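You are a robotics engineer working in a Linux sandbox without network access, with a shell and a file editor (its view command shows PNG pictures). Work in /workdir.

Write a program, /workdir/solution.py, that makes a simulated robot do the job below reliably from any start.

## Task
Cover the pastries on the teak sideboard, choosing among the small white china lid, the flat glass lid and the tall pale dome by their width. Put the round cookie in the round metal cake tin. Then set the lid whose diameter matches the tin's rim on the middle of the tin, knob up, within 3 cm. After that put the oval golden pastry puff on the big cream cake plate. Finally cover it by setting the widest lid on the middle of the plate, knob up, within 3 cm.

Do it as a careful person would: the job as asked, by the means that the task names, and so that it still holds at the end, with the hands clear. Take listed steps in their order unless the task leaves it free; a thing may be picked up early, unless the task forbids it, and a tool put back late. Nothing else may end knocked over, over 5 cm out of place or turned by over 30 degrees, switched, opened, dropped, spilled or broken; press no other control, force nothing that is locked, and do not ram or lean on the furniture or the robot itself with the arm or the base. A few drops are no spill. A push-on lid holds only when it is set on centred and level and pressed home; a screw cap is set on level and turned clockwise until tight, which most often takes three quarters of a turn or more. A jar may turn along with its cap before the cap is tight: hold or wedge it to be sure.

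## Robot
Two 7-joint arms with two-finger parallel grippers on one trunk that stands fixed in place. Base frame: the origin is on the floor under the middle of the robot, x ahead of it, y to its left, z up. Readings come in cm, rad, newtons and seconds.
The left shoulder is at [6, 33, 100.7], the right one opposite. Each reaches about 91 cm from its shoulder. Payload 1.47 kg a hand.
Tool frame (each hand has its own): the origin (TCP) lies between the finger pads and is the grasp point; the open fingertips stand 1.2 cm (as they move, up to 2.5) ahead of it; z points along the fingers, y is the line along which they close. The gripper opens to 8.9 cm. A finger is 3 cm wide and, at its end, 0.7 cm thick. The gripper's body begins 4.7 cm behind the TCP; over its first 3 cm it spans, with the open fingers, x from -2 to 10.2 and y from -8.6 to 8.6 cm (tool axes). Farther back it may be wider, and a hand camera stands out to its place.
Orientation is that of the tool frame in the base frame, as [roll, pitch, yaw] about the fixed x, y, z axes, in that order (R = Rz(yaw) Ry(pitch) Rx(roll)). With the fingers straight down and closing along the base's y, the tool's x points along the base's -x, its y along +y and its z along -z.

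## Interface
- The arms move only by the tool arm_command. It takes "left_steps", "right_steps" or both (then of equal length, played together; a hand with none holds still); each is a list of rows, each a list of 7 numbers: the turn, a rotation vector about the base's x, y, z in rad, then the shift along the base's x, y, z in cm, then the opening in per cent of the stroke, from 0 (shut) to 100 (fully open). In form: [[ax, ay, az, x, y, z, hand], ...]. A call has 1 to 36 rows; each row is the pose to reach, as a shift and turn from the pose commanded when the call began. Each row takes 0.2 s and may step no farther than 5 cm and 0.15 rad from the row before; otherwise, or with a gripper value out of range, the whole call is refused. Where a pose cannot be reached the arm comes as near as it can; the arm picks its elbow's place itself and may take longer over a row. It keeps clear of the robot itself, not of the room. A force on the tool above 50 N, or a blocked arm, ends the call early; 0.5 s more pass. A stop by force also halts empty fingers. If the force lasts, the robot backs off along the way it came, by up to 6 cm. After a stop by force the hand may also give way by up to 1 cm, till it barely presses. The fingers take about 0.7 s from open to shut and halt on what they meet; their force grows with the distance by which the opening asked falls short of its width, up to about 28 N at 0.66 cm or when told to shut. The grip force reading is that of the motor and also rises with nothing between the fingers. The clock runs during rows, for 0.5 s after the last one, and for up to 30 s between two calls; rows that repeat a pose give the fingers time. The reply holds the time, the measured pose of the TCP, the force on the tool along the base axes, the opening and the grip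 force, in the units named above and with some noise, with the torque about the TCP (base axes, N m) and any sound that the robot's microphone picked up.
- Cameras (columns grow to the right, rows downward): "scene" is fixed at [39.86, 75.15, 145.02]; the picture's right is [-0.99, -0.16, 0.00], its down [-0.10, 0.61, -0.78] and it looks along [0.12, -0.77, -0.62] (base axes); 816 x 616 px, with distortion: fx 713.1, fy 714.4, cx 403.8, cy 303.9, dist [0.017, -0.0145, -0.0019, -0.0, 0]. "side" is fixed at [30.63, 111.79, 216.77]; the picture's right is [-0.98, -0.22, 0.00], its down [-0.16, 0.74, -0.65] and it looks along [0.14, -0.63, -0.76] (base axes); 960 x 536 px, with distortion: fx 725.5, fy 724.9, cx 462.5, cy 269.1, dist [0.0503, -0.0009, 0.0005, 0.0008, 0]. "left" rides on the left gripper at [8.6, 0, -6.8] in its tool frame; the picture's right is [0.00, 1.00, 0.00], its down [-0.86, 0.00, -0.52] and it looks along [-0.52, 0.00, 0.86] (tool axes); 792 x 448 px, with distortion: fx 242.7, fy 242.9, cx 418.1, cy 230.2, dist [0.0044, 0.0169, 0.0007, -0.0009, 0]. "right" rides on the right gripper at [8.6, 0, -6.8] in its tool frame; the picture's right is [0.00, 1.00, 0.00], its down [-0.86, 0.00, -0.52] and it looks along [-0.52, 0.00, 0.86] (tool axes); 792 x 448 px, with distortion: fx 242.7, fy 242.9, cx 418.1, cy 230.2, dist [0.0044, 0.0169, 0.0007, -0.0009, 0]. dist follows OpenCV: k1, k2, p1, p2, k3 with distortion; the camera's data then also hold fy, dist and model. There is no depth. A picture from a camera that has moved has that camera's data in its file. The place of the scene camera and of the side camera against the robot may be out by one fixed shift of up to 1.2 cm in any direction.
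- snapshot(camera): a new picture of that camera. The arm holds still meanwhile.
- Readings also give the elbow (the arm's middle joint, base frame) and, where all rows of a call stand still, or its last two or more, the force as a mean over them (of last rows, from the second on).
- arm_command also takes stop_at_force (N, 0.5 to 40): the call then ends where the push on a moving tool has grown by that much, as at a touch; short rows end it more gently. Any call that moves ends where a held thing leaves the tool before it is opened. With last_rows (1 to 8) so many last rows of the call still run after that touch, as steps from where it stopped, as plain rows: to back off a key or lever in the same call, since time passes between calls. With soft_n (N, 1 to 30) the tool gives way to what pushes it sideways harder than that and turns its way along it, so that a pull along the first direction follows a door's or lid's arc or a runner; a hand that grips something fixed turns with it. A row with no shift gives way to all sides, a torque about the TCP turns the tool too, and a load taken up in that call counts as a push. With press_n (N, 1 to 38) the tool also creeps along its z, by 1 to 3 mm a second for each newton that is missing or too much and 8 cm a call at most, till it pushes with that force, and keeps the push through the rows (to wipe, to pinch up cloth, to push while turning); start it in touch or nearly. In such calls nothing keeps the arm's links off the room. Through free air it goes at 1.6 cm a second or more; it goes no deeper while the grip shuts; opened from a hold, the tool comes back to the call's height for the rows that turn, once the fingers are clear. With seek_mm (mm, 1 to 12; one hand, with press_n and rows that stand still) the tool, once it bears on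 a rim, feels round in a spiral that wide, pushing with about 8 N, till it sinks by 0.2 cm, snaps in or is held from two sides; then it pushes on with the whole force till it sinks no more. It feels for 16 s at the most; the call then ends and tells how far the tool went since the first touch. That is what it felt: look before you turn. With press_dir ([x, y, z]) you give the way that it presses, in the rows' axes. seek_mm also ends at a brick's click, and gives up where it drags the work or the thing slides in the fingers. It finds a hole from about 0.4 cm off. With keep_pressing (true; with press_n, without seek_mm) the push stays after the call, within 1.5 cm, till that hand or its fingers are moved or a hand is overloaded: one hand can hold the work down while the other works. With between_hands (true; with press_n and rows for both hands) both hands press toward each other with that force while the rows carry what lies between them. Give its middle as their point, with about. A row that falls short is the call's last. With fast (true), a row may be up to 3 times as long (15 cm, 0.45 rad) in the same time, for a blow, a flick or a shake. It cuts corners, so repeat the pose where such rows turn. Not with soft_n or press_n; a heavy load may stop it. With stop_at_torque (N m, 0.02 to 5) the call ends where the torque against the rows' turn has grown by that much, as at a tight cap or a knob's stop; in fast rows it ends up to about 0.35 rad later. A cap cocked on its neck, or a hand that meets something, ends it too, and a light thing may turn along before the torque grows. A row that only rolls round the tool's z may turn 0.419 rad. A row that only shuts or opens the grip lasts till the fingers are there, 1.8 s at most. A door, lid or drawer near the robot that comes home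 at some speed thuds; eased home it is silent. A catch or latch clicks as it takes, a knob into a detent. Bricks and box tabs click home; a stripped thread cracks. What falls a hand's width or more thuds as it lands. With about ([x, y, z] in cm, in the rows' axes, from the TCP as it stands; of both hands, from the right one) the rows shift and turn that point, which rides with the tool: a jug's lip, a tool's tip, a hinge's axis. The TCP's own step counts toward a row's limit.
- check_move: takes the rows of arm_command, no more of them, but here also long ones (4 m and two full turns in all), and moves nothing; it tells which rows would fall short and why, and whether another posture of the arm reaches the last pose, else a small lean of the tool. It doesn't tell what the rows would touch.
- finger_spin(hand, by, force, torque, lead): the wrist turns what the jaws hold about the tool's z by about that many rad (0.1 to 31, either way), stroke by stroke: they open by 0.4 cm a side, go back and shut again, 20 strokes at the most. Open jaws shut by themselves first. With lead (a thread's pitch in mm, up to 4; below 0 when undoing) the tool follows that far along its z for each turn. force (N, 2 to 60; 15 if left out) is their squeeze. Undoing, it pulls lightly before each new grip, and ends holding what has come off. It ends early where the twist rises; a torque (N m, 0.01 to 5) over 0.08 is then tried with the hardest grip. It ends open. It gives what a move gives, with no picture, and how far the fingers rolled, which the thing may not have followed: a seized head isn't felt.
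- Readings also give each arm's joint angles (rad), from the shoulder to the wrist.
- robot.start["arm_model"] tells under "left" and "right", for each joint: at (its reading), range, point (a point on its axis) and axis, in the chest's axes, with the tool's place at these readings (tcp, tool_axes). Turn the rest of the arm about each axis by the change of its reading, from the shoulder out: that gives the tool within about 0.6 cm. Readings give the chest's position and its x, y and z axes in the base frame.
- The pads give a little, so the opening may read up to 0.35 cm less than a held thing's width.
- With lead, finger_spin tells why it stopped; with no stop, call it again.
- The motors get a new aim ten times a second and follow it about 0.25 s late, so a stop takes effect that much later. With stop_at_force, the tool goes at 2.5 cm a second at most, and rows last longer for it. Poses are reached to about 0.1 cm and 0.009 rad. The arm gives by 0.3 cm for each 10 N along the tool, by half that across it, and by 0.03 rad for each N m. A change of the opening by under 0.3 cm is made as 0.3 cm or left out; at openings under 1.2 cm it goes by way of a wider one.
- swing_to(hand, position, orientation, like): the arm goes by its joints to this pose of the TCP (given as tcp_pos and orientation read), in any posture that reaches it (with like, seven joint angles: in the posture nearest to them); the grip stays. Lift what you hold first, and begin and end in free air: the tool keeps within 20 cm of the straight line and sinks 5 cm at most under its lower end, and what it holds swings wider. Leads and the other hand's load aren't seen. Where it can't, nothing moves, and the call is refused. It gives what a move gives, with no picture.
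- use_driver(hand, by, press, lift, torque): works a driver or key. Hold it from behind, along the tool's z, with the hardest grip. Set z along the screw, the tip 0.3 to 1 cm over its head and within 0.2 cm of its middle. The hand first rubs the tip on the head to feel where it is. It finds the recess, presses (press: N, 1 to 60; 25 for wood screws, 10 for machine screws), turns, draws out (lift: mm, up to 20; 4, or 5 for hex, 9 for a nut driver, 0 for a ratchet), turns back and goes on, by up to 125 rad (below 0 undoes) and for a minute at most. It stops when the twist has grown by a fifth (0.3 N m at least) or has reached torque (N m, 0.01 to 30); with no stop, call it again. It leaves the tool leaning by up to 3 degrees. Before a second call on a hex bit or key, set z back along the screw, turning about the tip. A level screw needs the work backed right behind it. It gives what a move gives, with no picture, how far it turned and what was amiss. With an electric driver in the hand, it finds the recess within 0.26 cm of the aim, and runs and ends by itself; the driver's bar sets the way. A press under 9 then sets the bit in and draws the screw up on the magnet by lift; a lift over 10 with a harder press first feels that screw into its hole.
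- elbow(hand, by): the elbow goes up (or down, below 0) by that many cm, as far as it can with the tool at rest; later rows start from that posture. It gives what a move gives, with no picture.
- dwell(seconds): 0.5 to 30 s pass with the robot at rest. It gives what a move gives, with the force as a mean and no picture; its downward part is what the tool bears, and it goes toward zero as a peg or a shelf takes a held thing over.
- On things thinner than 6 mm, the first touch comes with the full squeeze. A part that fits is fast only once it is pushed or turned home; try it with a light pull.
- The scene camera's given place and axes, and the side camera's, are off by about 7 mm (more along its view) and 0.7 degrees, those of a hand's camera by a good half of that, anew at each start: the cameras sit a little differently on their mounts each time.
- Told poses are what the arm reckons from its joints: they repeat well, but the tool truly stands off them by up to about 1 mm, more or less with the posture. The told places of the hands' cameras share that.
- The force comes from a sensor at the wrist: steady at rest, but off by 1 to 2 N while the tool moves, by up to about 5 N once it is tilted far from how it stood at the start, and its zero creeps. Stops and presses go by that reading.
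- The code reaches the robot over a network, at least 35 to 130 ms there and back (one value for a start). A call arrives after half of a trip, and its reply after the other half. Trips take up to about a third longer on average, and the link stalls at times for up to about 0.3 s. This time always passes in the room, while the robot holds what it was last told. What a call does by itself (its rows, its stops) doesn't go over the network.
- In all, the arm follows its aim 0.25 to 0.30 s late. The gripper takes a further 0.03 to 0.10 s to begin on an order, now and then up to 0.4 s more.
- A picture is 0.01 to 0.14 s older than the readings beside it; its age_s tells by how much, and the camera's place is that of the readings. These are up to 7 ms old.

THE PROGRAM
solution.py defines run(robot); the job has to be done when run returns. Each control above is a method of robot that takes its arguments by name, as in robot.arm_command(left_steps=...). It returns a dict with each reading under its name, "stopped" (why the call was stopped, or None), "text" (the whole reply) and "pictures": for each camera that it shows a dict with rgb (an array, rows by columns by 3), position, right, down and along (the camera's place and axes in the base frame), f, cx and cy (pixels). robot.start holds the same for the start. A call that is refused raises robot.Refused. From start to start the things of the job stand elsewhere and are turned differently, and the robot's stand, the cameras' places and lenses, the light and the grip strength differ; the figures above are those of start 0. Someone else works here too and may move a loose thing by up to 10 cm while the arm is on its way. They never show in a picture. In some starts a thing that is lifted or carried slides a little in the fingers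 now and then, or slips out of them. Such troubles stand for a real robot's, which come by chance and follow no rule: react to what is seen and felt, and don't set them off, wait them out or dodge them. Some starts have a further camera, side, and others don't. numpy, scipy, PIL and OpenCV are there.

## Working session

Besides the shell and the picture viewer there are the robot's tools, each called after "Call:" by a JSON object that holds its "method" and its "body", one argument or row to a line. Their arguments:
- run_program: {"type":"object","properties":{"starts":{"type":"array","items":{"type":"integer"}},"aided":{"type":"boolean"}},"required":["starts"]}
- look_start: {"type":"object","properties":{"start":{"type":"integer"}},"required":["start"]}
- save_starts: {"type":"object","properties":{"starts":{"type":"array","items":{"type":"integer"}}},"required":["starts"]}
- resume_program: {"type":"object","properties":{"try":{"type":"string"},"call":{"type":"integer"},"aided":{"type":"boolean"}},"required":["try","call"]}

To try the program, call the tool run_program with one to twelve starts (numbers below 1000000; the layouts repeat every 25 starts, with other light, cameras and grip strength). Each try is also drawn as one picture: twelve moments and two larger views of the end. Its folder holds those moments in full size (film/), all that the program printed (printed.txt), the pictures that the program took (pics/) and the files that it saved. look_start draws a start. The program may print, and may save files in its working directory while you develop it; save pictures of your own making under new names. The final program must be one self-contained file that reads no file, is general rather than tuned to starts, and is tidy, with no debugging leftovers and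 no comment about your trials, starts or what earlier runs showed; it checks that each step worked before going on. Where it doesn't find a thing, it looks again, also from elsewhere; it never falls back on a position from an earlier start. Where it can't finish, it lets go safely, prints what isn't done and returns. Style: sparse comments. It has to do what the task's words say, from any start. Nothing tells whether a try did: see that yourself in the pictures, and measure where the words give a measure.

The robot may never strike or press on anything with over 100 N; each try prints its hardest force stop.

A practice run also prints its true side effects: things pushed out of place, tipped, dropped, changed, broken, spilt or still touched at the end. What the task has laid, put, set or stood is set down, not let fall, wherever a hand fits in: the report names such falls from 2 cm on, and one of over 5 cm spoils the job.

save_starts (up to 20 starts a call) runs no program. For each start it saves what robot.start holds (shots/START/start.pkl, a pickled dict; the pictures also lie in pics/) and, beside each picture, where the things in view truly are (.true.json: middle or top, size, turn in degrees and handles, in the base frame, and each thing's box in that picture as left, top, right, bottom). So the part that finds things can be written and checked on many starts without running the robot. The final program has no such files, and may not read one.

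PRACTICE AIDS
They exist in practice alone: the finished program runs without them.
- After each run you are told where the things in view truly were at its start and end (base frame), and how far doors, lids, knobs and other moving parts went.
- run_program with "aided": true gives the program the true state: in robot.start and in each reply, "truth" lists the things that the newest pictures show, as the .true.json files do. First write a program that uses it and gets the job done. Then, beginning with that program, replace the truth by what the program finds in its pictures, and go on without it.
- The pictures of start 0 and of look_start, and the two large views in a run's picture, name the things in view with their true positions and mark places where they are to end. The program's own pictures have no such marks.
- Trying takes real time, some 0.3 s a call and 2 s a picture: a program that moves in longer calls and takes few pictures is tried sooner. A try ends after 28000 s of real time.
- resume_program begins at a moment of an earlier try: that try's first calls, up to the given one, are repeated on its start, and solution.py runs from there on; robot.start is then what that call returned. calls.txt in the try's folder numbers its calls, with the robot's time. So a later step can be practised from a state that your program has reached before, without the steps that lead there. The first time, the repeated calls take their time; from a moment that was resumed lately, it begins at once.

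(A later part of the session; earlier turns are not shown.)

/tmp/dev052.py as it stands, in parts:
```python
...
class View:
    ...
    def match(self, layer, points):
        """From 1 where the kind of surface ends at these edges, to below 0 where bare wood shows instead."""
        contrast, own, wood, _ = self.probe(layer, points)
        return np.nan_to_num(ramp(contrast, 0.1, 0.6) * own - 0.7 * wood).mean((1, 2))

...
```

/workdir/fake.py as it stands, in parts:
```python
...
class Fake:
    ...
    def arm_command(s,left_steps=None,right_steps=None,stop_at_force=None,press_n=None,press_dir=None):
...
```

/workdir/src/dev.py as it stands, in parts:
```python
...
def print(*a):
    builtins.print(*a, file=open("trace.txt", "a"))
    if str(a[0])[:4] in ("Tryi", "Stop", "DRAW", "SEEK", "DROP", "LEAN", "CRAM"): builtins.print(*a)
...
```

```bash
cd /workdir; cat src/c_sight.py; cat src/b_view.py
```

```text
class Sight(Body):
    """Finds the room and the things in it."""

    def __init__(self, robot):
        super().__init__(robot)
        self.cameras = [camera for camera in robot.start["pictures"] if camera not in HANDS]
        self.gains = {camera: white_balance(picture) for camera, picture in robot.start["pictures"].items()}
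        self.errors = {camera: np.zeros(3) for camera in self.gains}
        self.trust, self.held = dict.fromkeys(HANDS, 0.4), None

    def view(self, camera, picture=None):
        view = View(picture or self.robot.snapshot(camera=camera)["pictures"][camera], self.gains[camera])
        if camera in HANDS:
            if self.trust[camera] < 0.85 and not self.held:
                self.align_with_fingers(camera, view)
            view.eye += tool_axes(self.pose(camera)) @ self.errors[camera]
        else:
            view.eye += self.errors[camera]
        for hand in HANDS:
            middles, radii = self.bulk(hand)
            view.blank(middles, radii + (0.1 if hand == camera else 1))
        return view

    def align_with_fingers(self, hand, view):
        """Learn how a hand's camera sits on its mount from where it sees the fingers."""
        pose, gap, layer = self.pose(hand), self.gap(hand), view.layer("black")
        finger = across(FINGER, 0.075, 5) + [0, gap / 2, fingertip(gap)]
        points = np.r_[finger, finger * [1, -1, 1]]

        def cost(errors):
            return 0.02 * (errors ** 2).sum(1) - view.match(layer, (points - errors[:, None, None]) @ tool_axes(pose).T + pose[:3])

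        error, value = search(cost, [-1.3] * 3, [1.3] * 3, size=192, rounds=7)
        if -value > self.trust[hand]:
            self.errors[hand], self.trust[hand] = error, -value

    def align_with_things(self, camera, view):
        """Learn the error of a fixed camera from the things that a hand's camera has placed."""
        layers = {thing: view.layer(thing.colour) for thing in self.things if thing.at is not None}

        def cost(errors, slack):
            shifts = np.c_[errors, np.zeros((len(errors), 4))]
            return -sum(view.likeness(layer, thing, thing.state() - shifts, slack) for thing, layer in layers.items())

        rough, _ = search(lambda errors: cost(errors, 0.9), [-3.5] * 3, [3.5] * 3)
        self.errors[camera], _ = search(lambda errors: cost(errors, 0), rough - 1.5, rough + 1.5, size=64, rounds=5)
        view.eye += self.errors[camera]

    def find_room(self, views):
        """Match the furniture's edges; a trial gives the sideboard's middle, and its heading in degrees."""
        layers = [(view, view.layer(kind), edges) for view in views for kind, edges in LANDMARKS.items()]

        def cost(trials, spread, count):
            turns = Rotation.from_euler("z", -trials[:, 2:], degrees=True).as_matrix()[:, None]
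            middles = bundle(trials[:, 0], trials[:, 1], TOP)[:, None, None]
            return -sum(len(edges) * view.match(layer, (across(edges, spread, count) - MIDDLE) @ turns + middles)
                        for view, layer, edges in layers)

        def refined(trial, spread):
            reach = spread * np.array([6, 9, 7])
            return search(lambda trials: cost(trials, spread, 10), trial - reach, trial + reach, trial)

        if self.room:
            rough = [np.array([*self.room.to_base(MIDDLE)[:2], np.degrees(self.room.heading)])]
        else:
            grid = np.mgrid[35:90:3.0, -55:56:5, -66:67:4].reshape(3, -1).T
            rough = peaks(grid, cost(grid, 2.5, 4), 10, [7, 7, 7])
        best, _ = min((refined(trial, 1) for trial in rough), key=lambda fit: fit[1])
        best, _ = refined(best, 0.3)
        heading = np.radians(best[2])
        self.room = Room(*best[:2] - Rotation.from_euler("z", heading).apply(MIDDLE)[:2], heading)

    def resting(self, thing, trials):
        """The states in which the thing comes to rest at these places: level, or leaning on another thing.

        The heights and leans of the trials are corrections, which count only where it may lie askew.
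        """
        rests, radius = np.zeros((len(trials), 7)), thing.radius
        for under in self.things:
            if (thing.pinch and not under.lost and under not in (thing, self.held and self.held.thing)
                    and under.radius > max(4, 0.8 * radius) and (thing.at is None or under.at[2] < thing.at[2] + 0.5)):
                x, y = (under.at[:2] - trials[:, :2]).T
                away, rise = np.hypot(x, y) + 1e-6, under.seat(thing)[2] - TOP
                hollow = thing.height > 3
                pivot = (away ** 2 + radius ** 2 - under.radius ** 2) / (2 * away) if hollow else away - under.radius
                slope = np.where(pivot < 0, 0, np.minimum(rise / (radius + np.abs(pivot)), 0.8))
                height, angle = np.where(pivot < 0, rise, radius * slope), np.arcsin(slope)
                higher = (pivot < (0.9 * radius if thing.knob else 0)) & (height > rests[:, 2])
                rests[higher] = bundle(0, 0, height, 0, angle * y / away, -angle * x / away, 0)[higher]
        states = trials + rests + [0, 0, TOP, 0, 0, 0, 0]
        level = (np.hypot(rests[:, 4], rests[:, 5]) == 0) & (not thing.tumbled())
        states[level] -= trials[level] * [0, 0, 1, 0, 1, 1, 0]
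        states[:, 2] = np.maximum(states[:, 2], TOP + radius * np.sin(np.hypot(states[:, 4], states[:, 5])))
        return states

    def guesses(self, thing):
        """Trials spread over the sideboard, or round the thing's last place."""
        yaws = np.arange(4 if thing.oval else 1) * np.pi / 4
        depth, along, yaw = (part.ravel() for part in np.meshgrid(np.arange(2, 46), np.arange(88), yaws))
        trials = np.c_[self.room.to_base(bundle(depth, along, 0)), bundle(yaw, 0, 0, 1)]
        return trials if thing.lost else trials[np.linalg.norm(trials[:, :2] - thing.at[:2], axis=1) < 12]

    def fit(self, thing, views, measure=False):
        """The state in which the thing is seen best, how well, and how well it is seen at its last place."""
        alike = [thing.colour] if thing.colour == "golden" or thing.tumbled() else ["grey", "pale"]
        rivals = [item for item in self.things if item is not thing and not item.lost and not item.floor
                  and (item.colour in alike or self.held and item is self.held.thing)]
        layers = [view.layer(thing.colour, rivals) for view in views]

        def cost(trials, slack=0):
            states = self.resting(thing, trials)
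            seen = np.array([view.likeness(layer, thing, states, slack) for view, layer in zip(views, layers)])
            walls = self.room.gaps(states[:, :3] + [0, 0, thing.height], self.room.furniture[:2])
            buried = sum((upright < 0) * np.maximum(0, thing.radius - 2.5 - level) for level, upright in walls)
            return ((trials * [0, 0, 0.1, 0, 1, 1, 0]) ** 2).sum(1) + 0.1 * buried - (seen * np.abs(seen)).sum(0)

        def refined(trial):
            leaning = self.resting(thing, trial[None] + [0, 0, 0, 0, 0.01, 0, 0])[0, 4:6].any()
            reach = np.array([1.5, 1.5, 2 * leaning, 0.5 * thing.oval, 0.2 * leaning, 0.2 * leaning, 0.08 * measure])
            return search(cost, trial - reach, trial + reach, trial, size=8 * np.count_nonzero(reach) ** 2 + 16, rounds=6)

        fits, before, doubt = [], 0, np.array([0.35, 0.35, 0, 0, 0, 0, 0])
        if thing.at is not None:
            last = thing.state() * [1, 1, 0, 1, 0, 0, 1]
            last[4:6] = 0 if thing.lost else thing.lean - self.resting(thing, last[None])[0, 4:6]
            fits, before = [refined(last)], search(cost, last - doubt, last + doubt, size=16, rounds=1)[1]
            if thing.lost and thing.tumbled():
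                reach = np.array([10, 10, 1, 0, 0.4, 0.4, 0])
                fits.append(refined(search(lambda trials: cost(trials, 0.7), last - reach, last + reach, size=768)[0]))
        if thing.lost or fits[0][1] > -0.3 * len(views):
            trials = self.guesses(thing)
            if len(trials):
                fits += map(refined, peaks(trials, cost(trials, 0.45 + 0.05 * thing.radius), 4, [2.5, 2.5]))
        best, value = min(fits, key=lambda fit: fit[1])
        return self.resting(thing, best[None])[0], *np.sqrt(np.maximum(0, [-value, -before]))

    def find(self, thing, views, measure=False):
        """Update where the thing lies, and if asked its width; False if it is not seen."""
        state, clearness, _ = self.fit(thing, views, measure)
        if clearness > SEEN:
            thing.settle(state)
            if measure:
                thing.width = 2 * thing.rings[0][1] * state[6]
        return clearness > SEEN

    def screened(self, thing, eyes):
        """Whether a tall thing stands between this one and each eye."""
        rays = np.linspace(eyes, thing.at + [0, 0, thing.height], 40, axis=-2)
        tall = [item.solids()[0] for item in self.things if item is not thing and item.at is not None and item.height > 3]
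        return np.any([outside(*gaps).min(-1) < 0.8 for gaps in self.room.gaps(rays, np.reshape(tall, (-1, 8)))], 0)

    def look_again(self, thing, view):
        thing.lost = not (self.find(thing, [view]) or self.screened(thing, view.eye))

    def check(self, thing, views):
        """Update the place of a thing that may be half hidden, but only if it is seen better elsewhere; gives its shift."""
        (state, clearness, before), place = self.fit(thing, views), thing.at
        least, lead = (0.2, 0.1) if len(views) > 1 and thing.colour == "grey" else (0.45, 0.2)
        if clearness > max(least, before + lead):
            thing.settle(state)
        return np.linalg.norm(thing.at - place)

    def check_others(self, thing, views):
        """Check all other things that lie in the open; gives the largest shift."""
        known, shifts = [item for item in self.things if not item.lost], [0]
        for item in known:
            hidden = any(cover.at[2] + cover.height > item.at[2] + item.height
                         and np.linalg.norm((cover.at - item.at)[:2]) < cover.radius - 2 for cover in known)
            if item is not thing and not hidden:
                shifts.append(self.check(item, views))
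        return max(shifts)

    def views(self):
        return [self.view(camera) for camera in (self.hand, *self.cameras)]

    def seek(self, thing, measure=False):
        """Look for a thing over the whole sideboard, from one place after another."""
        thing.lost = True
        stations = [] if thing.at is None else [np.append(self.room.from_base(thing.at)[:2], TOP)]
        for station in stations + [MIDDLE + shift for shift in ([0, 0, 0], [0, -20, 0], [0, 25, 0], [12, -5, 0])]:
            try:
                self.watch(self.room.to_base(station), 34)
            except Stuck:
                continue
            if self.find(thing, self.views(), measure):
                return True
        return False

    def survey(self):
        """Find the room and the things in the first pictures, then measure them from above."""
        first = {camera: self.view(camera, picture) for camera, picture in self.robot.start["pictures"].items()}
        self.find_room(first.values())
        for thing in reversed(self.things):
            self.find(thing, first.values())
        middle = np.mean([thing.at for thing in self.things if thing.floor and not thing.lost] or [self.room.to_base(MIDDLE)], 0)
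        self.hand = min(HANDS, key=lambda hand: np.linalg.norm(middle - self.arms[hand].points[0]))
        self.watch(self.room.to_base(MIDDLE), 38)
        above = self.view(self.hand)
        missing = [thing for thing in reversed(self.things) if not self.find(thing, [above], measure=True)]
        for camera in self.cameras:
            self.align_with_things(camera, first[camera])
        self.find_room([above, *first.values()])
        for thing in missing:
            self.seek(thing, measure=True)


def ramp(value, low, high):
    return np.clip((value - low) / (high - low), 0, 1)


def white_balance(picture):
    """Gains that take a camera's colour cast off the room's plain surfaces, leaving the warm light."""
    pixels = np.array(picture["rgb"][::4, ::4], float).reshape(-1, 3)
    level = pixels.max(1)
    plain = pixels[(level > 70) & (level < 235) & (pixels.min(1) > 0.62 * level)]
    return np.float32([1.02, 1, 0.93] / np.median(plain / plain[:, 1:2], axis=0) if len(plain) > 500 else [1, 1, 1])


def surfaces(colour):
    """How much each pixel looks like each kind of surface, from 0 to 1."""
    red, green, blue = cv2.split(colour)
    level = np.maximum(np.maximum(red, green), blue) + 8
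    reddish, yellowish = (red - green) / level, (green - blue) / level
    plain = ramp(np.abs(reddish + yellowish), 0.46, 0.32) * ramp(np.abs(reddish), 0.22, 0.12)
    return {"golden": ramp(yellowish - reddish, -0.08, 0) * ramp(reddish + yellowish, 0.38, 0.48) * ramp(green, 12, 26),
            "wood": ramp(reddish, 0.14, 0.26) * ramp(yellowish - reddish, 0.1, 0) * ramp(yellowish, 0, 0.1),
            "pink": ramp(reddish, 0.35, 0.55) * ramp(yellowish, -0.05, -0.15) * ramp(red, 40, 70),
            "blue": ramp(reddish + yellowish, -0.25, -0.4) * ramp(reddish, -0.05, -0.15) * ramp(blue, 30, 50),
            "black": ramp(level, 90, 50),
            "pale": plain * ramp(green, 70, 130),
            "grey": plain * ramp(green, 18, 36) * (1 - 0.7 * ramp(green, 140, 190))}


def across(edges, spread, count):
    """Points [probe, offset, xyz] on both sides of straight edges."""
    start, end, way_out = np.reshape(edges, (-1, 3, 1, 1, 3)).swapaxes(0, 1)
    offsets = spread * np.array([[-1], [-2.5], [1], [2.5]])
    return (start + np.linspace(0, 1, count)[:, None, None] * (end - start) + offsets * way_out).reshape(-1, 4, 3)


def outline(rings, states, eye, offsets, count):
    """Points [state, probe, offset, xyz] across the silhouette of a thing. A state is place, yaw, lean and scale."""
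    turn = tipping(states[:, 4:6]) @ Rotation.from_euler("z", states[:, 3:4]).as_matrix()
    x, y, z = np.einsum("nab,na->bn", turn, eye - states[:, :3])[..., None, None]
    angles = np.arange(count)[:, None] * 2 * np.pi / count
    cos, sin, rings = np.cos(angles), np.sin(angles), np.array(rings, float)
    slope = ((rings[:, 0] - x) * cos - y * sin + rings[:, 1]) / np.maximum(z - rings[:, 2], 0.5)
    shift, radius, height = np.moveaxis(rings[slope.argmax(-1)], -1, 0)[..., None]
    radius = radius * states[:, 6, None, None] + offsets
    local = bundle(shift + radius * cos, radius * sin, height).reshape(len(states), -1, 3)
    return (states[:, None, :3] + local @ turn.swapaxes(1, 2)).reshape(*radius.shape, 3)


class View:
    """One picture, freed of its distortion. What cannot be seen in it is NaN, and counts neither for nor against a match."""

    def __init__(self, picture, gains):
        lens = np.array([[picture["f"], 0, picture["cx"]], [0, picture.get("fy", picture["f"]), picture["cy"]], [0, 0, 1]])
        rgb, dist = np.array(picture["rgb"], np.float32) * gains, np.array(picture.get("dist", np.zeros(5)), float)
        straight = cv2.initUndistortRectifyMap(lens, dist, None, lens, rgb.shape[1::-1], cv2.CV_32FC1)
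        colour = cv2.remap(cv2.GaussianBlur(rgb, (0, 0), 0.7), *straight, cv2.INTER_LINEAR, borderValue=(np.nan,) * 3)
        self.eye, self.focal = np.array(picture["position"], float), picture["f"]
        self.matrix = lens @ [picture[axis] for axis in ("right", "down", "along")]
        self.kinds, self.shades = surfaces(colour), colour[..., ::2] + 10

    def blank(self, middles, radii):
        height, width = self.shades.shape[:2]
        rows, columns = np.mgrid[2:height:4, 2:width:4]
        rays = (bundle(columns, rows, 1) @ np.linalg.inv(self.matrix).T).astype(np.float32)
        rays /= np.linalg.norm(rays, axis=-1, keepdims=True)
        middles = (middles - self.eye).astype(np.float32)
        tangents = (middles ** 2).sum(1) - radii ** 2
        blocked = (rays @ middles[tangents > 4].T > np.sqrt(tangents[tangents > 4])).any(-1)
        self.shades[cv2.resize(blocked.astype(np.uint8), (width, height), interpolation=cv2.INTER_NEAREST) > 0] = np.nan

    def pixels(self, points):
        image = (points - self.eye) @ self.matrix.T
        return np.clip(image[..., :2] / np.maximum(image[..., 2:], 0.1), -9999, 9999).astype(np.float32)

    def layer(self, kind, rivals=()):
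        """What is needed to match one kind of surface, without the things that could be mistaken for it."""
        layer = np.dstack([self.shades, self.kinds[kind], self.kinds["wood"] * (1 - self.kinds[kind])])
        for thing in rivals:
            rim = self.pixels(outline(thing.rings, thing.state()[None], self.eye, np.array([0.4]), 24)[0, :, 0])
            cv2.fillConvexPoly(layer, cv2.convexHull(rim.astype(np.int32)), (np.nan,) * 4)
        return layer

    def probe(self, layer, points):
        """For points [trial, probe, offset] across edges: the contrast, the kind and wood inside, and the kind outside."""
        pixels = self.pixels(points.reshape(len(points), -1, 3))
        values = cv2.remap(layer, pixels, None, cv2.INTER_LINEAR, borderValue=(np.nan,) * 4)
        inner, outer = np.moveaxis(values.reshape(*points.shape[:2], 2, -1, 4), (2, 4), (0, 1))
        level = np.maximum(inner[:2], outer[:2])
        step = np.abs(inner[:2] - outer[:2]) / np.maximum(level[..., :1], level[..., -1:])
        return step.max(0), inner[2], inner[3], outer[2]

    def match(self, layer, points):
        """From 1 where the kind of surface ends at these edges, to below 0 where bare wood shows instead."""
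        contrast, own, wood, _ = self.probe(layer, points)
        return np.nan_to_num(ramp(contrast, 0.1, 0.6) * own - 0.7 * wood).mean((1, 2))

    def likeness(self, layer, thing, states, slack=0):
        """How well the thing is seen in each state; with a slack of some cm the match is rough and quick."""
        pixel = np.linalg.norm(states[:, :3].mean(0) - self.eye) / self.focal

        def points(rings, count):
            spread = np.array([slack]) if slack else max(1.5 * pixel, 0.085 + 0.015 * rings[0][1]) * np.array([1, 2.5])
            return outline(rings, states, self.eye, np.r_[-spread, spread], count // 3 if slack else count)

        rim = self.match(layer, points(thing.rings, 48))
        if not thing.knob:
            return rim
        contrast, own, _, around = self.probe(layer, points([(0, thing.knob[0], thing.pinch[2])], 24))
        if thing.colour == "grey":      # the knob on the glass is dark; the others show only faintly
            return 0.6 * rim + 0.4 * np.nan_to_num(ramp(contrast, 0.1, 0.6) * around - own).mean((1, 2))
        return 0.85 * rim + 0.4 * np.nan_to_num(ramp(contrast, 0.02, 0.1) * own * around).mean((1, 2))
```

```bash
cd /workdir; cat > pinches.py <<'E'
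import glob,re,sys,os
rows=[]
for f in sorted(glob.glob('runs/*/trace.txt')):
    if f[5:8]<sys.argv[1]: continue
    seq=[]; prev=None
    for l in open(f):
        m=re.match(r'#(\d+) ([\d.]+) (\w) n(\d+) \[(.*?)\] \[(.*?)\] F\[(.*?)\] gap ([\d.]+) ([\d.]+)N(.*)',l)
        if not m: continue
        c,t,n,gap,F=int(m[1]),float(m[2]),int(m[4]),float(m[8]),float(m[9]); a=[float(x) for x in m[6].split()]
        if n==1: seq.append((c,t,gap,F,a))
        else:
            if len(seq)>=1 and F>1.5 and 2.7<gap<4.3 and seq[-1][3]<20 and seq[-1][3]>1.5 and seq[0][2]>3.5:
                s=' '.join(f'{g}/{x}'+(f'({tt-seq[i-1][1]:.1f})' if i else '') for i,(cc,tt,g,x,_) in enumerate(seq))
                print(f[5:-10],seq[-1][0],a[:2],s,'->',gap,F)
            seq=[]
E
python pinches.py 030 | awk '{print}' > pinch.txt; wc -l pinch.txt; tail -90 pinch.txt; grep -l -i "broken" runs/*/*.txt | head -30
```

```text
73 pinch.txt
030_start109 86 [5.0, 20.0] 3.89/0.8 3.63/4.8(1.3) 4.48/0.1(1.1) 3.59/6.7(1.1) -> 3.59 6.0
030_start308 85 [-4.0, 5.0] 3.89/0.0 3.65/3.1(0.8) 4.51/0.1(1.3) 3.6/4.9(1.0) 4.32/0.1(1.1) 3.6/6.3(1.1) -> 3.6 6.7
030_start402 112 [-8.0, -4.0] 3.88/0.0 3.6/3.1(0.8) 4.48/0.0(1.1) 3.52/5.5(1.0) -> 3.52 5.7
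030_start402 118 [-9.0, -4.0] 3.52/5.2 -> 3.52 6.1
030_start412 77 [2.0, 26.0] 3.78/0.1 3.55/1.3(1.4) 3.39/7.1(1.6) -> 3.39 6.6
030_start423 82 [-3.0, -7.0] 3.84/0.1 3.57/8.5(0.9) -> 3.65 2.8
030_start423 86 [-3.0, -7.0] 3.53/9.8 3.53/9.0(0.9) 3.53/9.5(0.8) -> 3.53 9.5
030_start423 104 [-3.0, -7.0] 3.8/0.1 3.65/2.2(1.4) 4.52/0.0(1.0) 3.57/5.2(1.1) -> 3.57 5.1
051_start3021 178 [-7.0, 56.0] 4.03/1.3 3.89/5.0(1.1) 4.59/0.1(1.1) 3.8/6.0(1.0) -> 3.8 5.0
051_start3021 180 [-7.0, 56.0] 3.8/5.3 -> 3.8 4.9
051_start3021 203 [-2.0, 38.0] 3.89/0.0 3.7/3.2(0.9) 4.52/0.0(1.1) 3.6/6.1(1.1) -> 3.6 5.8
051_start3021 210 [-2.0, 39.0] 3.6/6.2 -> 3.6 5.5
052_start3021 71 [-13.0, 31.0] 4.12/0.0 3.89/3.6(1.3) 4.72/0.0(1.1) 3.83/5.3(1.1) -> 3.73 3.9
052_start3021 73 [-13.0, 31.0] 3.73/4.0 -> 3.73 3.6
052_start3021 97 [2.0, -7.0] 3.89/0.0 3.63/2.8(1.4) 4.49/0.0(1.1) 3.6/6.4(1.0) -> 3.6 5.6
052_start3023 83 [3.0, 15.0] 3.88/0.0 3.64/3.9(1.3) 4.48/0.0(1.0) 3.64/4.8(1.0) 4.38/0.1(1.0) 3.6/6.8(1.0) -> 3.57 7.1
052_start3035 91 [7.0, 57.0] 5.79/0.0 5.4/0.6(1.0) 5.11/0.1(1.2) 4.71/0.2(1.0) 4.45/1.3(1.7) 4.24/8.5(1.4) -> 4.24 9.3
052_start3035 93 [6.0, 57.0] 4.24/8.6 -> 4.24 8.8
052_start3035 96 [7.0, 57.0] 4.24/9.0 -> 4.24 8.6
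052_start3035 134 [-4.0, 57.0] 3.84/0.1 3.51/0.4(1.5) 3.4/7.2(1.5) -> 3.4 6.8
052_start3060 230 [6.0, 24.0] 3.92/0.0 3.64/2.7(0.8) 4.52/0.1(1.1) 3.6/4.5(1.0) 4.36/0.1(1.1) 3.56/7.3(1.6) -> 3.56 7.2
052_start3060 237 [6.0, 24.0] 3.56/6.6 -> 3.56 7.2
056_start4002 100 [-5.0, 8.0] 3.84/0.1 3.64/3.8(0.8) 4.48/0.1(1.0) 3.56/6.4(1.8) -> 3.56 6.4
056_start4002 107 [-5.0, 9.0] 3.56/6.4 -> 3.56 6.0
056_start4007 100 [-6.0, 8.0] 3.89/0.0 3.65/3.1(1.4) 4.48/0.1(1.0) 3.59/4.3(1.0) 4.32/0.2(1.0) 3.56/6.5(1.4) -> 3.56 6.6
056_start4007 107 [-6.0, 8.0] 3.51/7.5 -> 3.51 7.7
072_start3035 94 [3.0, 57.0] 4.28/1.1 3.95/11.8(1.5) -> 3.95 11.5
072_start4002 117 [-7.0, 6.0] 3.96/0.0 3.51/11.2(1.7) -> 3.51 10.5
072_start4004 69 [-4.0, 28.0] 3.88/0.1 3.52/9.1(1.6) -> 3.52 9.3
072_start4004 76 [-4.0, 28.0] 3.52/9.0 -> 3.52 9.1
072_start4009 102 [5.0, 21.0] 3.87/0.0 3.56/7.5(1.1) -> 3.56 8.0
072_start4010 114 [-4.0, 32.0] 3.92/0.1 3.55/10.1(1.1) -> 3.55 9.6
072_start4010 121 [-4.0, 32.0] 3.55/9.9 -> 3.55 9.8
086_start6120 79 [-4.0, 3.0] 3.88/0.0 3.52/7.5(1.8) -> 3.52 7.2
086_start6120 86 [-4.0, 3.0] 3.52/7.2 -> 3.52 7.4
091_start6120 49 [-8.0, -14.0] 4.0/0.0 3.52/6.1(1.8) -> 3.48 5.9
092_start1 101 [6.0, 23.0] 3.97/0.1 3.65/10.0(1.2) -> 3.65 9.8
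092_start14 114 [-5.0, -14.0] 3.92/0.1 3.57/8.0(1.1) -> 3.57 8.4
092_start14 121 [-5.0, -14.0] 3.57/8.0 -> 3.57 7.2
092_start3 103 [5.0, -0.0] 3.92/0.2 3.56/6.5(1.0) -> 3.56 6.3
092_start6 102 [4.0, 26.0] 3.91/0.0 3.55/10.4(1.0) -> 3.55 10.3
092_start6 109 [4.0, 26.0] 3.55/10.1 -> 3.55 10.4
095_start3035 127 [12.0, -12.0] 3.88/0.1 3.55/11.3(1.2) -> 3.55 11.8
095_start3035 134 [11.0, -12.0] 3.51/11.5 -> 3.51 11.2
095_start410 87 [14.0, -15.0] 3.92/0.0 3.51/6.8(1.0) -> 3.51 7.3
095_start410 89 [14.0, -14.0] 3.51/7.4 -> 3.51 6.9
095_start410 122 [7.0, -13.0] 3.88/0.1 3.51/8.4(1.1) -> 3.51 7.8
095_start410 129 [7.0, -13.0] 3.51/7.2 -> 3.51 7.3
095_start5035 156 [13.0, -9.0] 3.93/0.1 3.56/7.3(1.0) -> 3.53 6.7
095_start5035 158 [14.0, -9.0] 3.53/7.4 -> 3.53 6.9
095_start6110 142 [6.0, -17.0] 3.93/0.2 3.57/8.3(1.1) -> 3.57 8.8
102_start7023 110 [3.0, 13.0] 3.88/0.4 3.6/4.9(1.0) 4.01/0.0(1.0) 3.54/9.8(1.6) -> 3.54 9.2
102_start7035 176 [10.0, -12.0] 3.92/0.1 3.52/10.0(1.1) -> 3.52 9.5
102_start7085 149 [14.0, -13.0] 3.89/0.0 3.53/7.5(1.0) -> 3.53 7.0
102_start7085 151 [13.0, -13.0] 3.53/7.0 -> 3.53 7.0
106_start7210 123 [14.0, -14.0] 3.92/0.2 3.53/6.8(1.0) -> 3.53 7.3
106_start7210 125 [14.0, -14.0] 3.53/7.1 -> 3.53 7.2
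106_start7210 158 [14.0, -10.0] 3.88/0.1 3.53/10.2(1.0) -> 3.53 9.5
106_start7210 165 [14.0, -10.0] 3.53/9.9 -> 3.53 9.6
106_start7212 124 [7.0, 33.0] 3.92/0.0 3.59/9.4(1.0) -> 3.59 9.7
106_start7212 131 [7.0, 33.0] 3.59/10.0 -> 3.59 9.1
106_start7219 96 [7.0, 40.0] 3.93/0.0 3.56/7.6(1.0) -> 3.56 6.9
106_start7219 103 [7.0, 40.0] 3.56/7.4 -> 3.56 7.5
106_start7221 92 [-14.0, 29.0] 4.0/0.2 3.4/4.7(1.7) 4.08/0.1(1.1) 3.28/10.2(1.5) -> 3.28 9.3
106_start7221 117 [-3.0, 18.0] 3.88/0.1 3.4/4.3(1.0) 4.04/0.0(1.0) 3.2/8.6(1.6) -> 3.2 8.2
106_start7235 203 [15.0, -9.0] 3.93/0.0 3.51/7.6(1.0) -> 3.51 7.3
106_start7235 205 [14.0, -10.0] 3.51/7.4 -> 3.51 7.4
106_start7260 95 [14.0, -11.0] 3.94/0.0 3.55/6.8(1.0) -> 3.55 6.9
106_start7260 97 [14.0, -11.0] 3.55/6.7 -> 3.55 7.5
106_start7285 163 [10.0, 21.0] 4.37/0.0 3.96/8.3(1.5) -> 3.96 8.4
106_start7285 170 [9.0, 22.0] 3.96/7.7 -> 3.96 9.0
106_start7385 171 [1.0, 58.0] 6.19/0.1 5.33/0.0(0.8) 4.61/1.8(1.0) 4.28/10.9(1.6) -> 4.28 11.9
106_start7385 178 [1.0, 57.0] 4.28/11.8 -> 4.28 11.1
```

```bash
cd /workdir; ls runs/106_start7221 runs/112_start7221; cat runs/112_start7221/printed.txt | head -60 | cut -c1-400; cat runs/111_start7221/printed.txt | head -30 | cut -c1-400
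```

```text
runs/106_start7221:
calls.txt
film
film.png
pics
printed.txt
solution.py
trace.txt
views.pkl

runs/112_start7221:
calls.txt
film
film.png
printed.txt
solution.py
time: 188.2|left_tcp_pos: [57.71, 17.87, 96.51]|left_orientation: [3.089, -0.307, 1.529]|left_force: [-0.7, 0.6, -0.9]|left_ft_torque: [-0.08, -0.09, -0.04]|left_finger_gap: 4.84|left_finger_force: 0.1|left joints allow a turn about the tool's z of: [5.061, -1.92]
time: 171.5|left_tcp_pos: [46.85, -20.36, 85.96]|left_orientation: [3.08, -0.302, -0.167]|left_force: [0.7, 0.3, 2.4]|left_mean force: [0.42, 0.47, 1.26]|left_ft_torque: [-0.06, 0.09, -0.02]|left_finger_gap: 3.2|left_finger_force: 7.0|left joints allow a turn about the tool's z of: [4.363, -2.793]
```

```bash
cd /workdir; ls runs/106_start7221/pics | grep -v json | sed -n '50,90p' | tr '\n' ' '; sed -n 150,212p runs/106_start7221/trace.txt | cut -c1-170; cat mont.py
```

```text
120_scene.png 121_side.png 123_left.png 124_scene.png 125_side.png 127_left.png 129_left.png 130_scene.png 131_side.png 140_left.png 141_scene.png 142_side.png 148_left.png 149_scene.png 150_side.png 152_left.png 153_scene.png 154_side.png 156_left.png 158_left.png 159_scene.png 160_side.png 166_left.png 167_scene.png 168_side.png 174_left.png 175_scene.png 176_side.png 178_left.png 179_scene.png 180_side.png PLAN    binds s1:0.0@3/b15 miss 0.02 @ 14 of 17
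CHOSE puff l55!
#78 122.6 r n14 [ 26.69 -34.74 113.81] [-0. 19. -1.] F[0.0, 0.3, -0.3] gap 5.6 0.0N   [ 0.95 -1.31 -0.27  2.38 -0.53  1.8   0.68] CLEAR 20.8 s3 b29
#79 128.5 l n22 [ 49.58 -25.08  95.63] [-14.  29. -13.] F[0.6, 0.9, 0.4] gap 5.52 0.2N   [ 1.01  0.55 -0.07  1.53 -0.17  0.53  0.78] CLEAR 12.6 s2 b27
   FIT puff v1 #82 0.89 (was 0.88) [ 51.64 -30.53  83.  ] yaw -14 lean [0. 0.] moved 0.2  cpu 0.0
   FIT plate v3 #82 1.27 (was 1.27) [58.07 19.78 83.  ] yaw 0 lean [0. 0.] moved 0.2  cpu 0.1
   FIT china lid v3 #82 1.30 (was 1.18) [46.99 36.71 83.  ] yaw 0 lean [0. 0.] moved 0.6  cpu 0.1
   FIT glass lid v3 #82 0.91 (was 0.91) [53.95 -1.74 89.  ] yaw 1 lean [0. 0.] moved 0.1  cpu 0.6
   FIT dome v3 #82 1.30 (was 1.29) [ 67.87 -24.01  83.  ] yaw 0 lean [0. 0.] moved 0.3  cpu 0.1
recheck 20 of 55
#83 133.4 l n3 [ 50.5  -29.18  89.27] [-14.  28. -13.] F[0.7, 0.3, 0.4] gap 5.52 0.1N   [ 1.03  0.78 -0.08  1.35 -0.17  0.49  0.82] CLEAR 8.9 s2 b27
   FIT puff v1 #84 0.90 (was 0.90) [ 51.68 -30.57  83.  ] yaw -14 lean [0. 0.] moved 0.1  cpu 0.0
recheck 22 of 55
#85 135.8 l n7 [ 51.29 -29.76  86.74] [-14.  29. -14.] F[-0.5, 2.6, 0.2] gap 5.48 0.0N in row 7 (left hand): the force on the tool changed by as much as was asked; the co
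   FIT plate v3 #88 1.29 (was 1.29) [58.07 19.76 83.  ] yaw 0 lean [0. 0.] moved 0.2  cpu 0.0
   FIT china lid v3 #88 1.30 (was 1.17) [47.  36.7 83. ] yaw 0 lean [0. 0.] moved 0.6  cpu 0.1
   FIT glass lid v3 #88 0.88 (was 0.87) [53.98 -1.7  89.  ] yaw 0 lean [0. 0.] moved 0.2  cpu 0.5
   FIT dome v3 #88 1.26 (was 1.25) [ 67.87 -24.01  83.  ] yaw 0 lean [0. 0.] moved 0.3  cpu 0.1
   FIT puff v1 #88 0.86 (was 0.84) [ 51.67 -30.53  83.  ] yaw -13 lean [0. 0.] moved 0.0  cpu 0.0
#89 138.7 l n1 [ 51.33 -29.87  86.65] [-14.  29. -14.] F[0.9, 0.6, 0.5] gap 4.0 0.2N   [ 1.02  0.85 -0.08  1.3  -0.17  0.46  0.81] CLEAR 9.0 s2 b27
#90 140.4 l n1 [ 51.26 -29.82  86.71] [-14.  29. -14.] F[0.9, 0.7, 0.6] gap 3.4 4.7N in row 1 (left hand): the held thing left the tool; the commanded pose is now the mea
#91 141.5 l n1 [ 51.26 -29.82  86.71] [-14.  29. -14.] F[0.8, 0.6, 0.5] gap 4.08 0.1N   [ 1.02  0.85 -0.08  1.3  -0.17  0.47  0.81] CLEAR 9.0 s2 b27
#92 143.0 l n1 [ 51.25 -29.82  86.73] [-14.  29. -14.] F[0.8, 0.6, 0.7] gap 3.28 10.2N   [ 1.02  0.85 -0.08  1.3  -0.17  0.47  0.81] CLEAR 9.0 s2 b27
#93 144.1 l n2 [ 51.33 -29.95  87.49] [-14.  29. -14.] F[0.7, 0.7, -0.1] gap 3.28 9.3N   [ 1.02  0.84 -0.08  1.28 -0.17  0.49  0.81] CLEAR 8.5 s2 b27
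#94 144.9 l n1 [ 51.36 -29.85  87.64] [-14.  29. -13.] F[0.9, 0.7, -0.1] gap 3.28 9.6N   [ 1.02  0.84 -0.08  1.29 -0.17  0.48  0.82] CLEAR 8.6 s2 b27
#95 147.5 l n10 [ 47.01 -19.74  87.71] [-14.  28.  -3.] F[0.8, 0.7, 0.0] gap 3.28 9.4N   [ 1.19  0.51 -0.29  1.85 -0.27  0.31  1.1 ] CLEAR 18.1 s2 b27
#96 148.6 l n2 [ 47.04 -19.75  88.31] [-14.  28.  -3.] F[0.8, 0.7, 0.1] gap 3.28 9.1N   [ 1.19  0.5  -0.28  1.85 -0.27  0.32  1.09] CLEAR 18.0 s2 b27
#97 150.8 l n8 [ 47.03 -19.76  86.96] [-14.  28.  -3.] F[0.7, 1.0, -0.1] gap 3.28 9.1N   [ 1.19  0.52 -0.29  1.85 -0.28  0.29  1.1 ] CLEAR 18.3 s2 b27
#98 152.5 l n21 [ 46.97 -19.77  86.88] [-14.  28.  -3.] F[0.7, 0.8, 0.8] gap 3.28 9.2N in row 6 (left hand): the force on the tool changed by as much as was asked; the co
#99 153.5 l n1 [ 46.96 -19.77  86.87] [-14.  28.  -3.] F[0.6, 0.8, 0.5] gap 4.8 0.1N   [ 1.19  0.53 -0.29  1.85 -0.28  0.29  1.1 ] CLEAR 18.2 s2 b27
#100 154.7 l n3 [ 44.72 -18.36  96.11] [-14.  28.  -3.] F[1.0, 0.6, 0.1] gap 4.8 0.0N   [ 1.23  0.3  -0.29  1.89 -0.3   0.48  1.09] CLEAR 19.7 s2 b27
   FIT puff v3 #103 1.51 (was 1.39) [ 47.39 -20.56  83.  ] yaw -11 lean [0. 0.] moved 0.4  cpu 0.6
   FIT puff v1 #103 0.86 (was 0.85) [ 47.39 -20.51  83.  ] yaw -11 lean [0. 0.] moved 0.0  cpu 0.0
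   FIT plate v3 #103 1.26 (was 1.26) [58.08 19.79 83.  ] yaw 0 lean [0. 0.] moved 0.2  cpu 0.1
   FIT china lid v3 #103 1.30 (was 1.18) [46.99 36.71 83.  ] yaw 0 lean [0. 0.] moved 0.6  cpu 0.1
   FIT glass lid v3 #103 0.88 (was 0.87) [54.03 -1.73 89.  ] yaw 0 lean [0. 0.] moved 0.2  cpu 0.6
   FIT dome v3 #103 1.29 (was 1.28) [ 67.85 -24.    83.  ] yaw 0 lean [0. 0.] moved 0.3  cpu 0.1
PLAN puff left cost 9.8 hd -10 tilt 17 roll -3 swing 41 shy 0.0 short 0.1 aside [-0.02  0.56] span 3.8 skew 1 V [1.4 0.2 1.5 0.3] H [-0.  6. 10. 10. 10. 10.  7.  7.  2.  
CHOSE puff l10
#104 158.2 l n3 [ 45.16 -19.25  95.82] [ -3.  17. -10.] F[0.6, 0.6, 0.2] gap 5.4 0.1N   [ 1.14  0.46 -0.2   1.54 -0.12  0.9   0.86] CLEAR 13.4 s2 b27
   FIT puff v1 #107 0.86 (was 0.84) [ 47.39 -20.51  83.  ] yaw -12 lean [0. 0.] moved 0.1  cpu 0.0
   FIT plate v3 #107 1.28 (was 1.28) [58.09 19.77 83.  ] yaw 0 lean [0. 0.] moved 0.2  cpu 0.0
   FIT china lid v3 #107 1.30 (was 1.18) [46.99 36.71 83.  ] yaw 0 lean [0. 0.] moved 0.6  cpu 0.1
   FIT glass lid v3 #107 0.87 (was 0.86) [54.04 -1.73 89.  ] yaw 0 lean [0. 0.] moved 0.2  cpu 0.6
   FIT dome v3 #107 1.28 (was 1.27) [ 67.85 -23.99  83.  ] yaw 0 lean [0. 0.] moved 0.3  cpu 0.1
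recheck 6 of 10
#108 162.9 l n2 [ 46.32 -20.13  88.99] [ -3.  18. -10.] F[0.4, 0.6, 0.5] gap 5.4 0.1N   [ 1.12  0.57 -0.19  1.57 -0.11  0.76  0.87] CLEAR 12.4 s2 b27
   FIT puff v1 #109 0.83 (was 0.82) [ 47.36 -20.51  83.  ] yaw -11 lean [0. 0.] moved 0.0  cpu 0.0
recheck 6 of 10
#110 165.0 l n7 [ 46.9  -20.31  86.  ] [ -3.  17. -10.] F[0.3, 0.4, 0.0] gap 5.4 0.0N   [ 1.1   0.63 -0.18  1.58 -0.11  0.69  0.86] CLEAR 12.3 s2 b27
   FIT plate v3 #113 1.29 (was 1.29) [58.07 19.76 83.  ] yaw 0 lean [0. 0.] moved 0.2  cpu 0.0
   FIT china lid v3 #113 1.30 (was 1.18) [47.   36.69 83.  ] yaw 0 lean [0. 0.] moved 0.6  cpu 0.1
   FIT glass lid v3 #113 0.86 (was 0.86) [53.96 -1.74 89.  ] yaw 1 lean [0. 0.] moved 0.1  cpu 0.5
   FIT dome v3 #113 1.24 (was 1.23) [ 67.84 -23.99  83.  ] yaw 0 lean [0. 0.] moved 0.3  cpu 0.1
   FIT puff v1 #113 0.55 (was 0.51) [ 47.35 -20.53  83.  ] yaw -10 lean [0. 0.] moved 0.0  cpu 0.0
#114 167.3 l n1 [ 46.89 -20.31  86.04] [ -3.  17. -10.] F[0.3, 0.4, 0.1] gap 3.88 0.1N   [ 1.1   0.63 -0.18  1.58 -0.11  0.69  0.86] CLEAR 12.3 s2 b27
#115 168.3 l n1 [ 46.89 -20.31  86.05] [ -3.  17. -10.] F[0.3, 0.4, 0.4] gap 3.4 4.3N   [ 1.1   0.63 -0.18  1.58 -0.11  0.69  0.86] CLEAR 12.3 s2 b27
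#116 169.3 l n1 [ 46.89 -20.32  86.05] [ -3.  17. -10.] F[0.3, 0.5, 0.0] gap 4.04 0.0N   [ 1.1   0.63 -0.18  1.58 -0.1   0.69  0.86] CLEAR 12.3 s2 b27
#117 170.9 l n1 [ 46.87 -20.34  86.1 ] [ -3.  17. -10.] F[0.3, 0.4, 0.2] gap 3.2 8.6N   [ 1.1   0.62 -0.18  1.58 -0.11  0.69  0.86] CLEAR 12.3 s2 b27
#118 172.2 l n3 [ 46.84 -20.35  87.11] [ -3.  18. -10.] F[0.5, 0.5, -0.3] gap 3.2 8.2N   [ 1.11  0.61 -0.18  1.56 -0.11  0.73  0.87] CLEAR 12.1 s2 b27
#119 173.8 l n5 [ 48.4  -20.05  88.62] [ -3.  17. -10.] F[0.4, 0.8, -0.5] gap 3.2 8.3N   [ 1.08  0.62 -0.18  1.5  -0.09  0.78  0.83] CLEAR 11.7 s2 b27
#120 178.8 l n22 [58.1  19.37 89.48] [-3. 17. 88.] F[-0.7, 1.1, -0.8] gap 3.16 7.3N   [ 0.94  0.4  -0.64  1.85 -0.09  1.    1.9 ] CLEAR 20.9 s0 b29
   FIT plate v3 #123 1.10 (was 1.09) [58.06 19.87 83.  ] yaw 0 lean [0. 0.] moved 0.2  cpu 0.0
import sys,cv2,numpy as np
out=sys.argv[1]; cols=int(sys.argv[2]); sc=float(sys.argv[3]); fs=sys.argv[4:]
ims=[cv2.imread(f) for f in fs]; 
ims=[cv2.resize(i,None,fx=sc,fy=sc,interpolation=cv2.INTER_AREA) for i in ims]
H=max(i.shape[0] for i in ims); W=max(i.shape[1] for i in ims)
rows=(len(ims)+cols-1)//cols; o=np.zeros((rows*H,cols*W,3),np.uint8)
for k,(i,f) in enumerate(zip(ims,fs)):
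    cv2.putText(i,'/'.join(f.split('/')[-3::2]),(3,12),0,.4,(0,255,0),1); o[k//cols*H:k//cols*H+i.shape[0],k%cols*W:k%cols*W+i.shape[1]]=i
cv2.imwrite(out,o)
```

```bash
cd /workdir; ls runs/106_start7221/pics | grep left | tr '\n' ' '; cd runs/106_start7221/pics; python - <<'E'
import cv2,glob,numpy as np
fs=sorted(glob.glob('*_left.png'))
print(fs)
E
```

```text
000_left.json 000_left.png 006_left.json 006_left.png 009_left.json 009_left.png 013_left.json 013_left.png 018_left.json 018_left.png 027_left.json 027_left.png 036_left.json 036_left.png 041_left.json 041_left.png 045_left.json 045_left.png 048_left.json 048_left.png 057_left.json 057_left.png 095_left.json 095_left.png 099_left.json 099_left.png 102_left.json 102_left.png 119_left.json 119_left.png 123_left.json 123_left.png 127_left.json 127_left.png 129_left.json 129_left.png 140_left.json 140_left.png 148_left.json 148_left.png 152_left.json 152_left.png 156_left.json 156_left.png 158_left.json 158_left.png 166_left.json 166_left.png 174_left.json 174_left.png 178_left.json 178_left.png ['000_left.png', '006_left.png', '009_left.png', '013_left.png', '018_left.png', '027_left.png', '036_left.png', '041_left.png', '045_left.png', '048_left.png', '057_left.png', '095_left.png', '099_left.png', '102_left.png', '119_left.png', '123_left.png', '127_left.png', '129_left.png', '140_left.png', '148_left.png', '152_left.png', '156_left.png', '158_left.png', '166_left.png', '174_left.png', '178_left.png']
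```

```bash
cd /workdir; python - <<'E'
import cv2,numpy as np
d='runs/106_start7221/pics/'
ims=[cv2.resize(cv2.imread(d+f'{n}_left.png')[130:400,260:580],None,fx=1.5,fy=1.5) for n in ('099','102','119','127','129','140','148','152')]
cv2.imwrite('m.png',np.vstack([np.hstack(ims[:4]),np.hstack(ims[4:])]))
E
```

```text
(no output)
```

View /workdir/m.png

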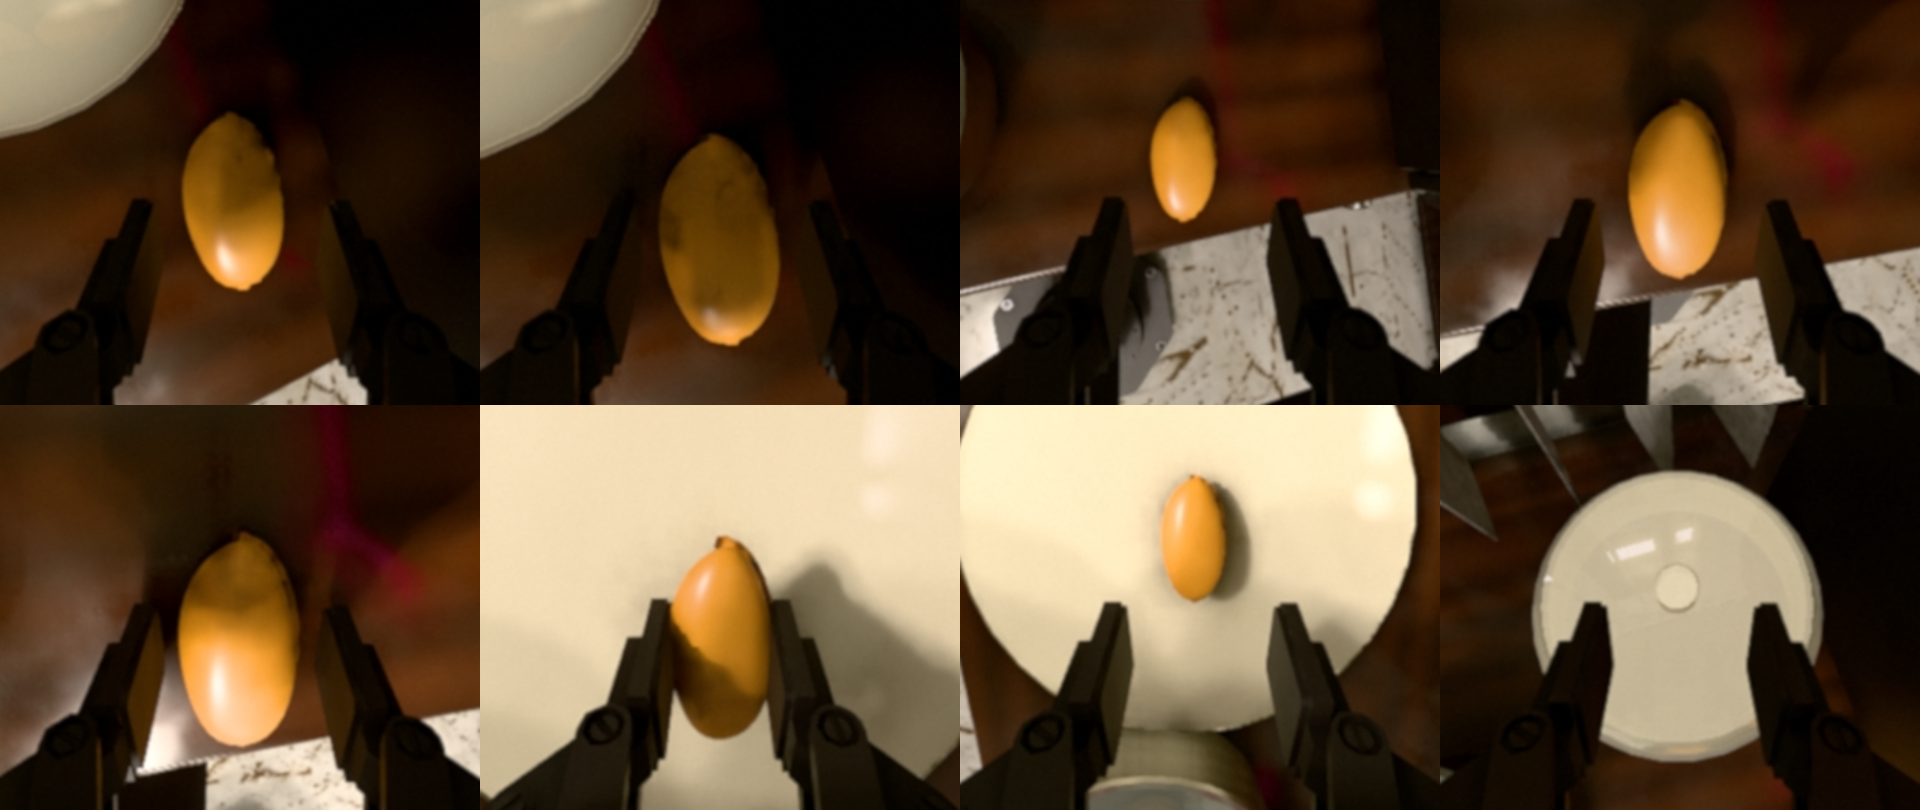

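```bash
cd /workdir; cat > mkp.sh <<'E'
#!/bin/bash
cat > solution.py <<F
def run(robot):
    t = robot.start["time"]
    for g in [$1]:
        if isinstance(g, tuple):
            r = robot.arm_command(left_steps=[[0, 0, 0, 0, 0, 0, 100 * x / 8.88] for x in g])
        else:
            r = robot.arm_command(left_steps=[[0, 0, 0, 0, 0, 0, 100 * g / 8.88]])
        print(g, round(r["time"] - t, 2), r["left_finger_gap"], r["left_finger_force"], r["left_force"], r["stopped"], [l for l in r["text"].splitlines() if "heard" in l or "sound" in l], [{k: v for k, v in x.items() if k not in ("box", "name")} for x in r.get("truth") or [] if "puff" in x["name"]])
        t = r["time"]
F
E
chmod +x mkp.sh; ./mkp.sh "3.9, 3.227, 4.03, 2.94"
```

```text
(no output)
```

Call:
{"method": "resume_program", "body": {
  "try": "106_start7221",
  "call": 113,
  "aided": true
}}

```text
start 7221: the program ran to its end; ended at 171 s after 4 calls; force stops 0; side effects: curry puff broken; curry puff is still touched; picture: runs/113_start7221/film.png
truly, at the start (base frame, cm): cashew cookie middle [52.6, -20.1, 83.4], turned -178.0 degrees; round cake tin middle [54.0, -5.0, 86.0], turned -90.0 degrees; glass pot lid middle [74.0, -4.0, 85.2], turned -90.0 degrees; curry puff middle [51.7, -30.4, 84.3], turned 166.0 degrees; cake plate middle [58.0, 20.0, 83.9], turned -90.0 degrees; cake dome middle [67.7, -24.0, 89.5], turned -90.0 degrees; china mug lid middle [47.0, 37.0, 84.5], turned -90.0 degrees
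truly, at the end (base frame, cm): cashew cookie middle [54.0, -2.2, 83.7], turned 180.0 degrees; round cake tin middle [53.9, -2.0, 86.0], turned -90.0 degrees; glass pot lid middle [53.9, -1.9, 91.2], turned -89.0 degrees; curry puff middle [47.4, -20.5, 84.3], turned 169.0 degrees; cake plate middle [58.0, 20.0, 83.9], turned -90.0 degrees; cake dome middle [67.7, -24.0, 89.5], turned -90.0 degrees; big black oven door middle [43.0, -62.4, 103.1], turned to 0.0 degrees (shut 0.0, open 88.0); pink towel middle [51.4, -66.0, 117.3], its own corners [[40.9, -33.8, 103.7], [42.0, -100.9, 104.9], [72.2, -98.2, 113.3], [72.1, -34.3, 113.0]], 69% lying open; teak sideboard eighth door middle [42.0, -17.1, 45.7], turned to 0.0 degrees (shut 0.0, open 100.0)
truly, parts that move: big black oven door turns from 0 (shut) to 88 (open) degrees: 0 at the start, 0 to 0 on the way, 0 at the end; teak sideboard eighth door turns from 0 (shut) to 100 (open) degrees: 0 at the start, 0 to 0 on the way, 0 at the end
3.9 1.0 3.88 0.1 [0.5, 0.3, 0.5] None [] [{'centre': [47.4, -20.4, 84.2], 'size': [6.8, 3.8, 2.5], 'yaw': 171.0, 'tilt': 1, 'foot_top_z': [82.9, 85.5]}]
3.227 1.0 3.4 3.8 [0.5, 0.6, 0.8] None [] [{'centre': [47.4, -20.5, 84.3], 'size': [6.8, 3.8, 2.5], 'yaw': 169.0, 'tilt': 1, 'foot_top_z': [82.9, 85.6]}]
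4.03 1.0 4.04 0.1 [0.5, 0.3, 0.5] None [] [{'centre': [47.4, -20.5, 84.2], 'size': [6.8, 3.8, 2.5], 'yaw': 169.0, 'tilt': 1, 'foot_top_z': [82.9, 85.5]}]
2.94 1.7 3.2 7.0 [0.5, 0.3, 0.5] None [] [{'centre': [47.4, -20.5, 84.3], 'size': [6.8, 3.8, 2.5], 'yaw': 169.0, 'tilt': 1, 'foot_top_z': [82.9, 85.6]}]
```

```bash
cd /workdir; ./mkp.sh "3.9, 2.94"
```

```text
(no output)
```

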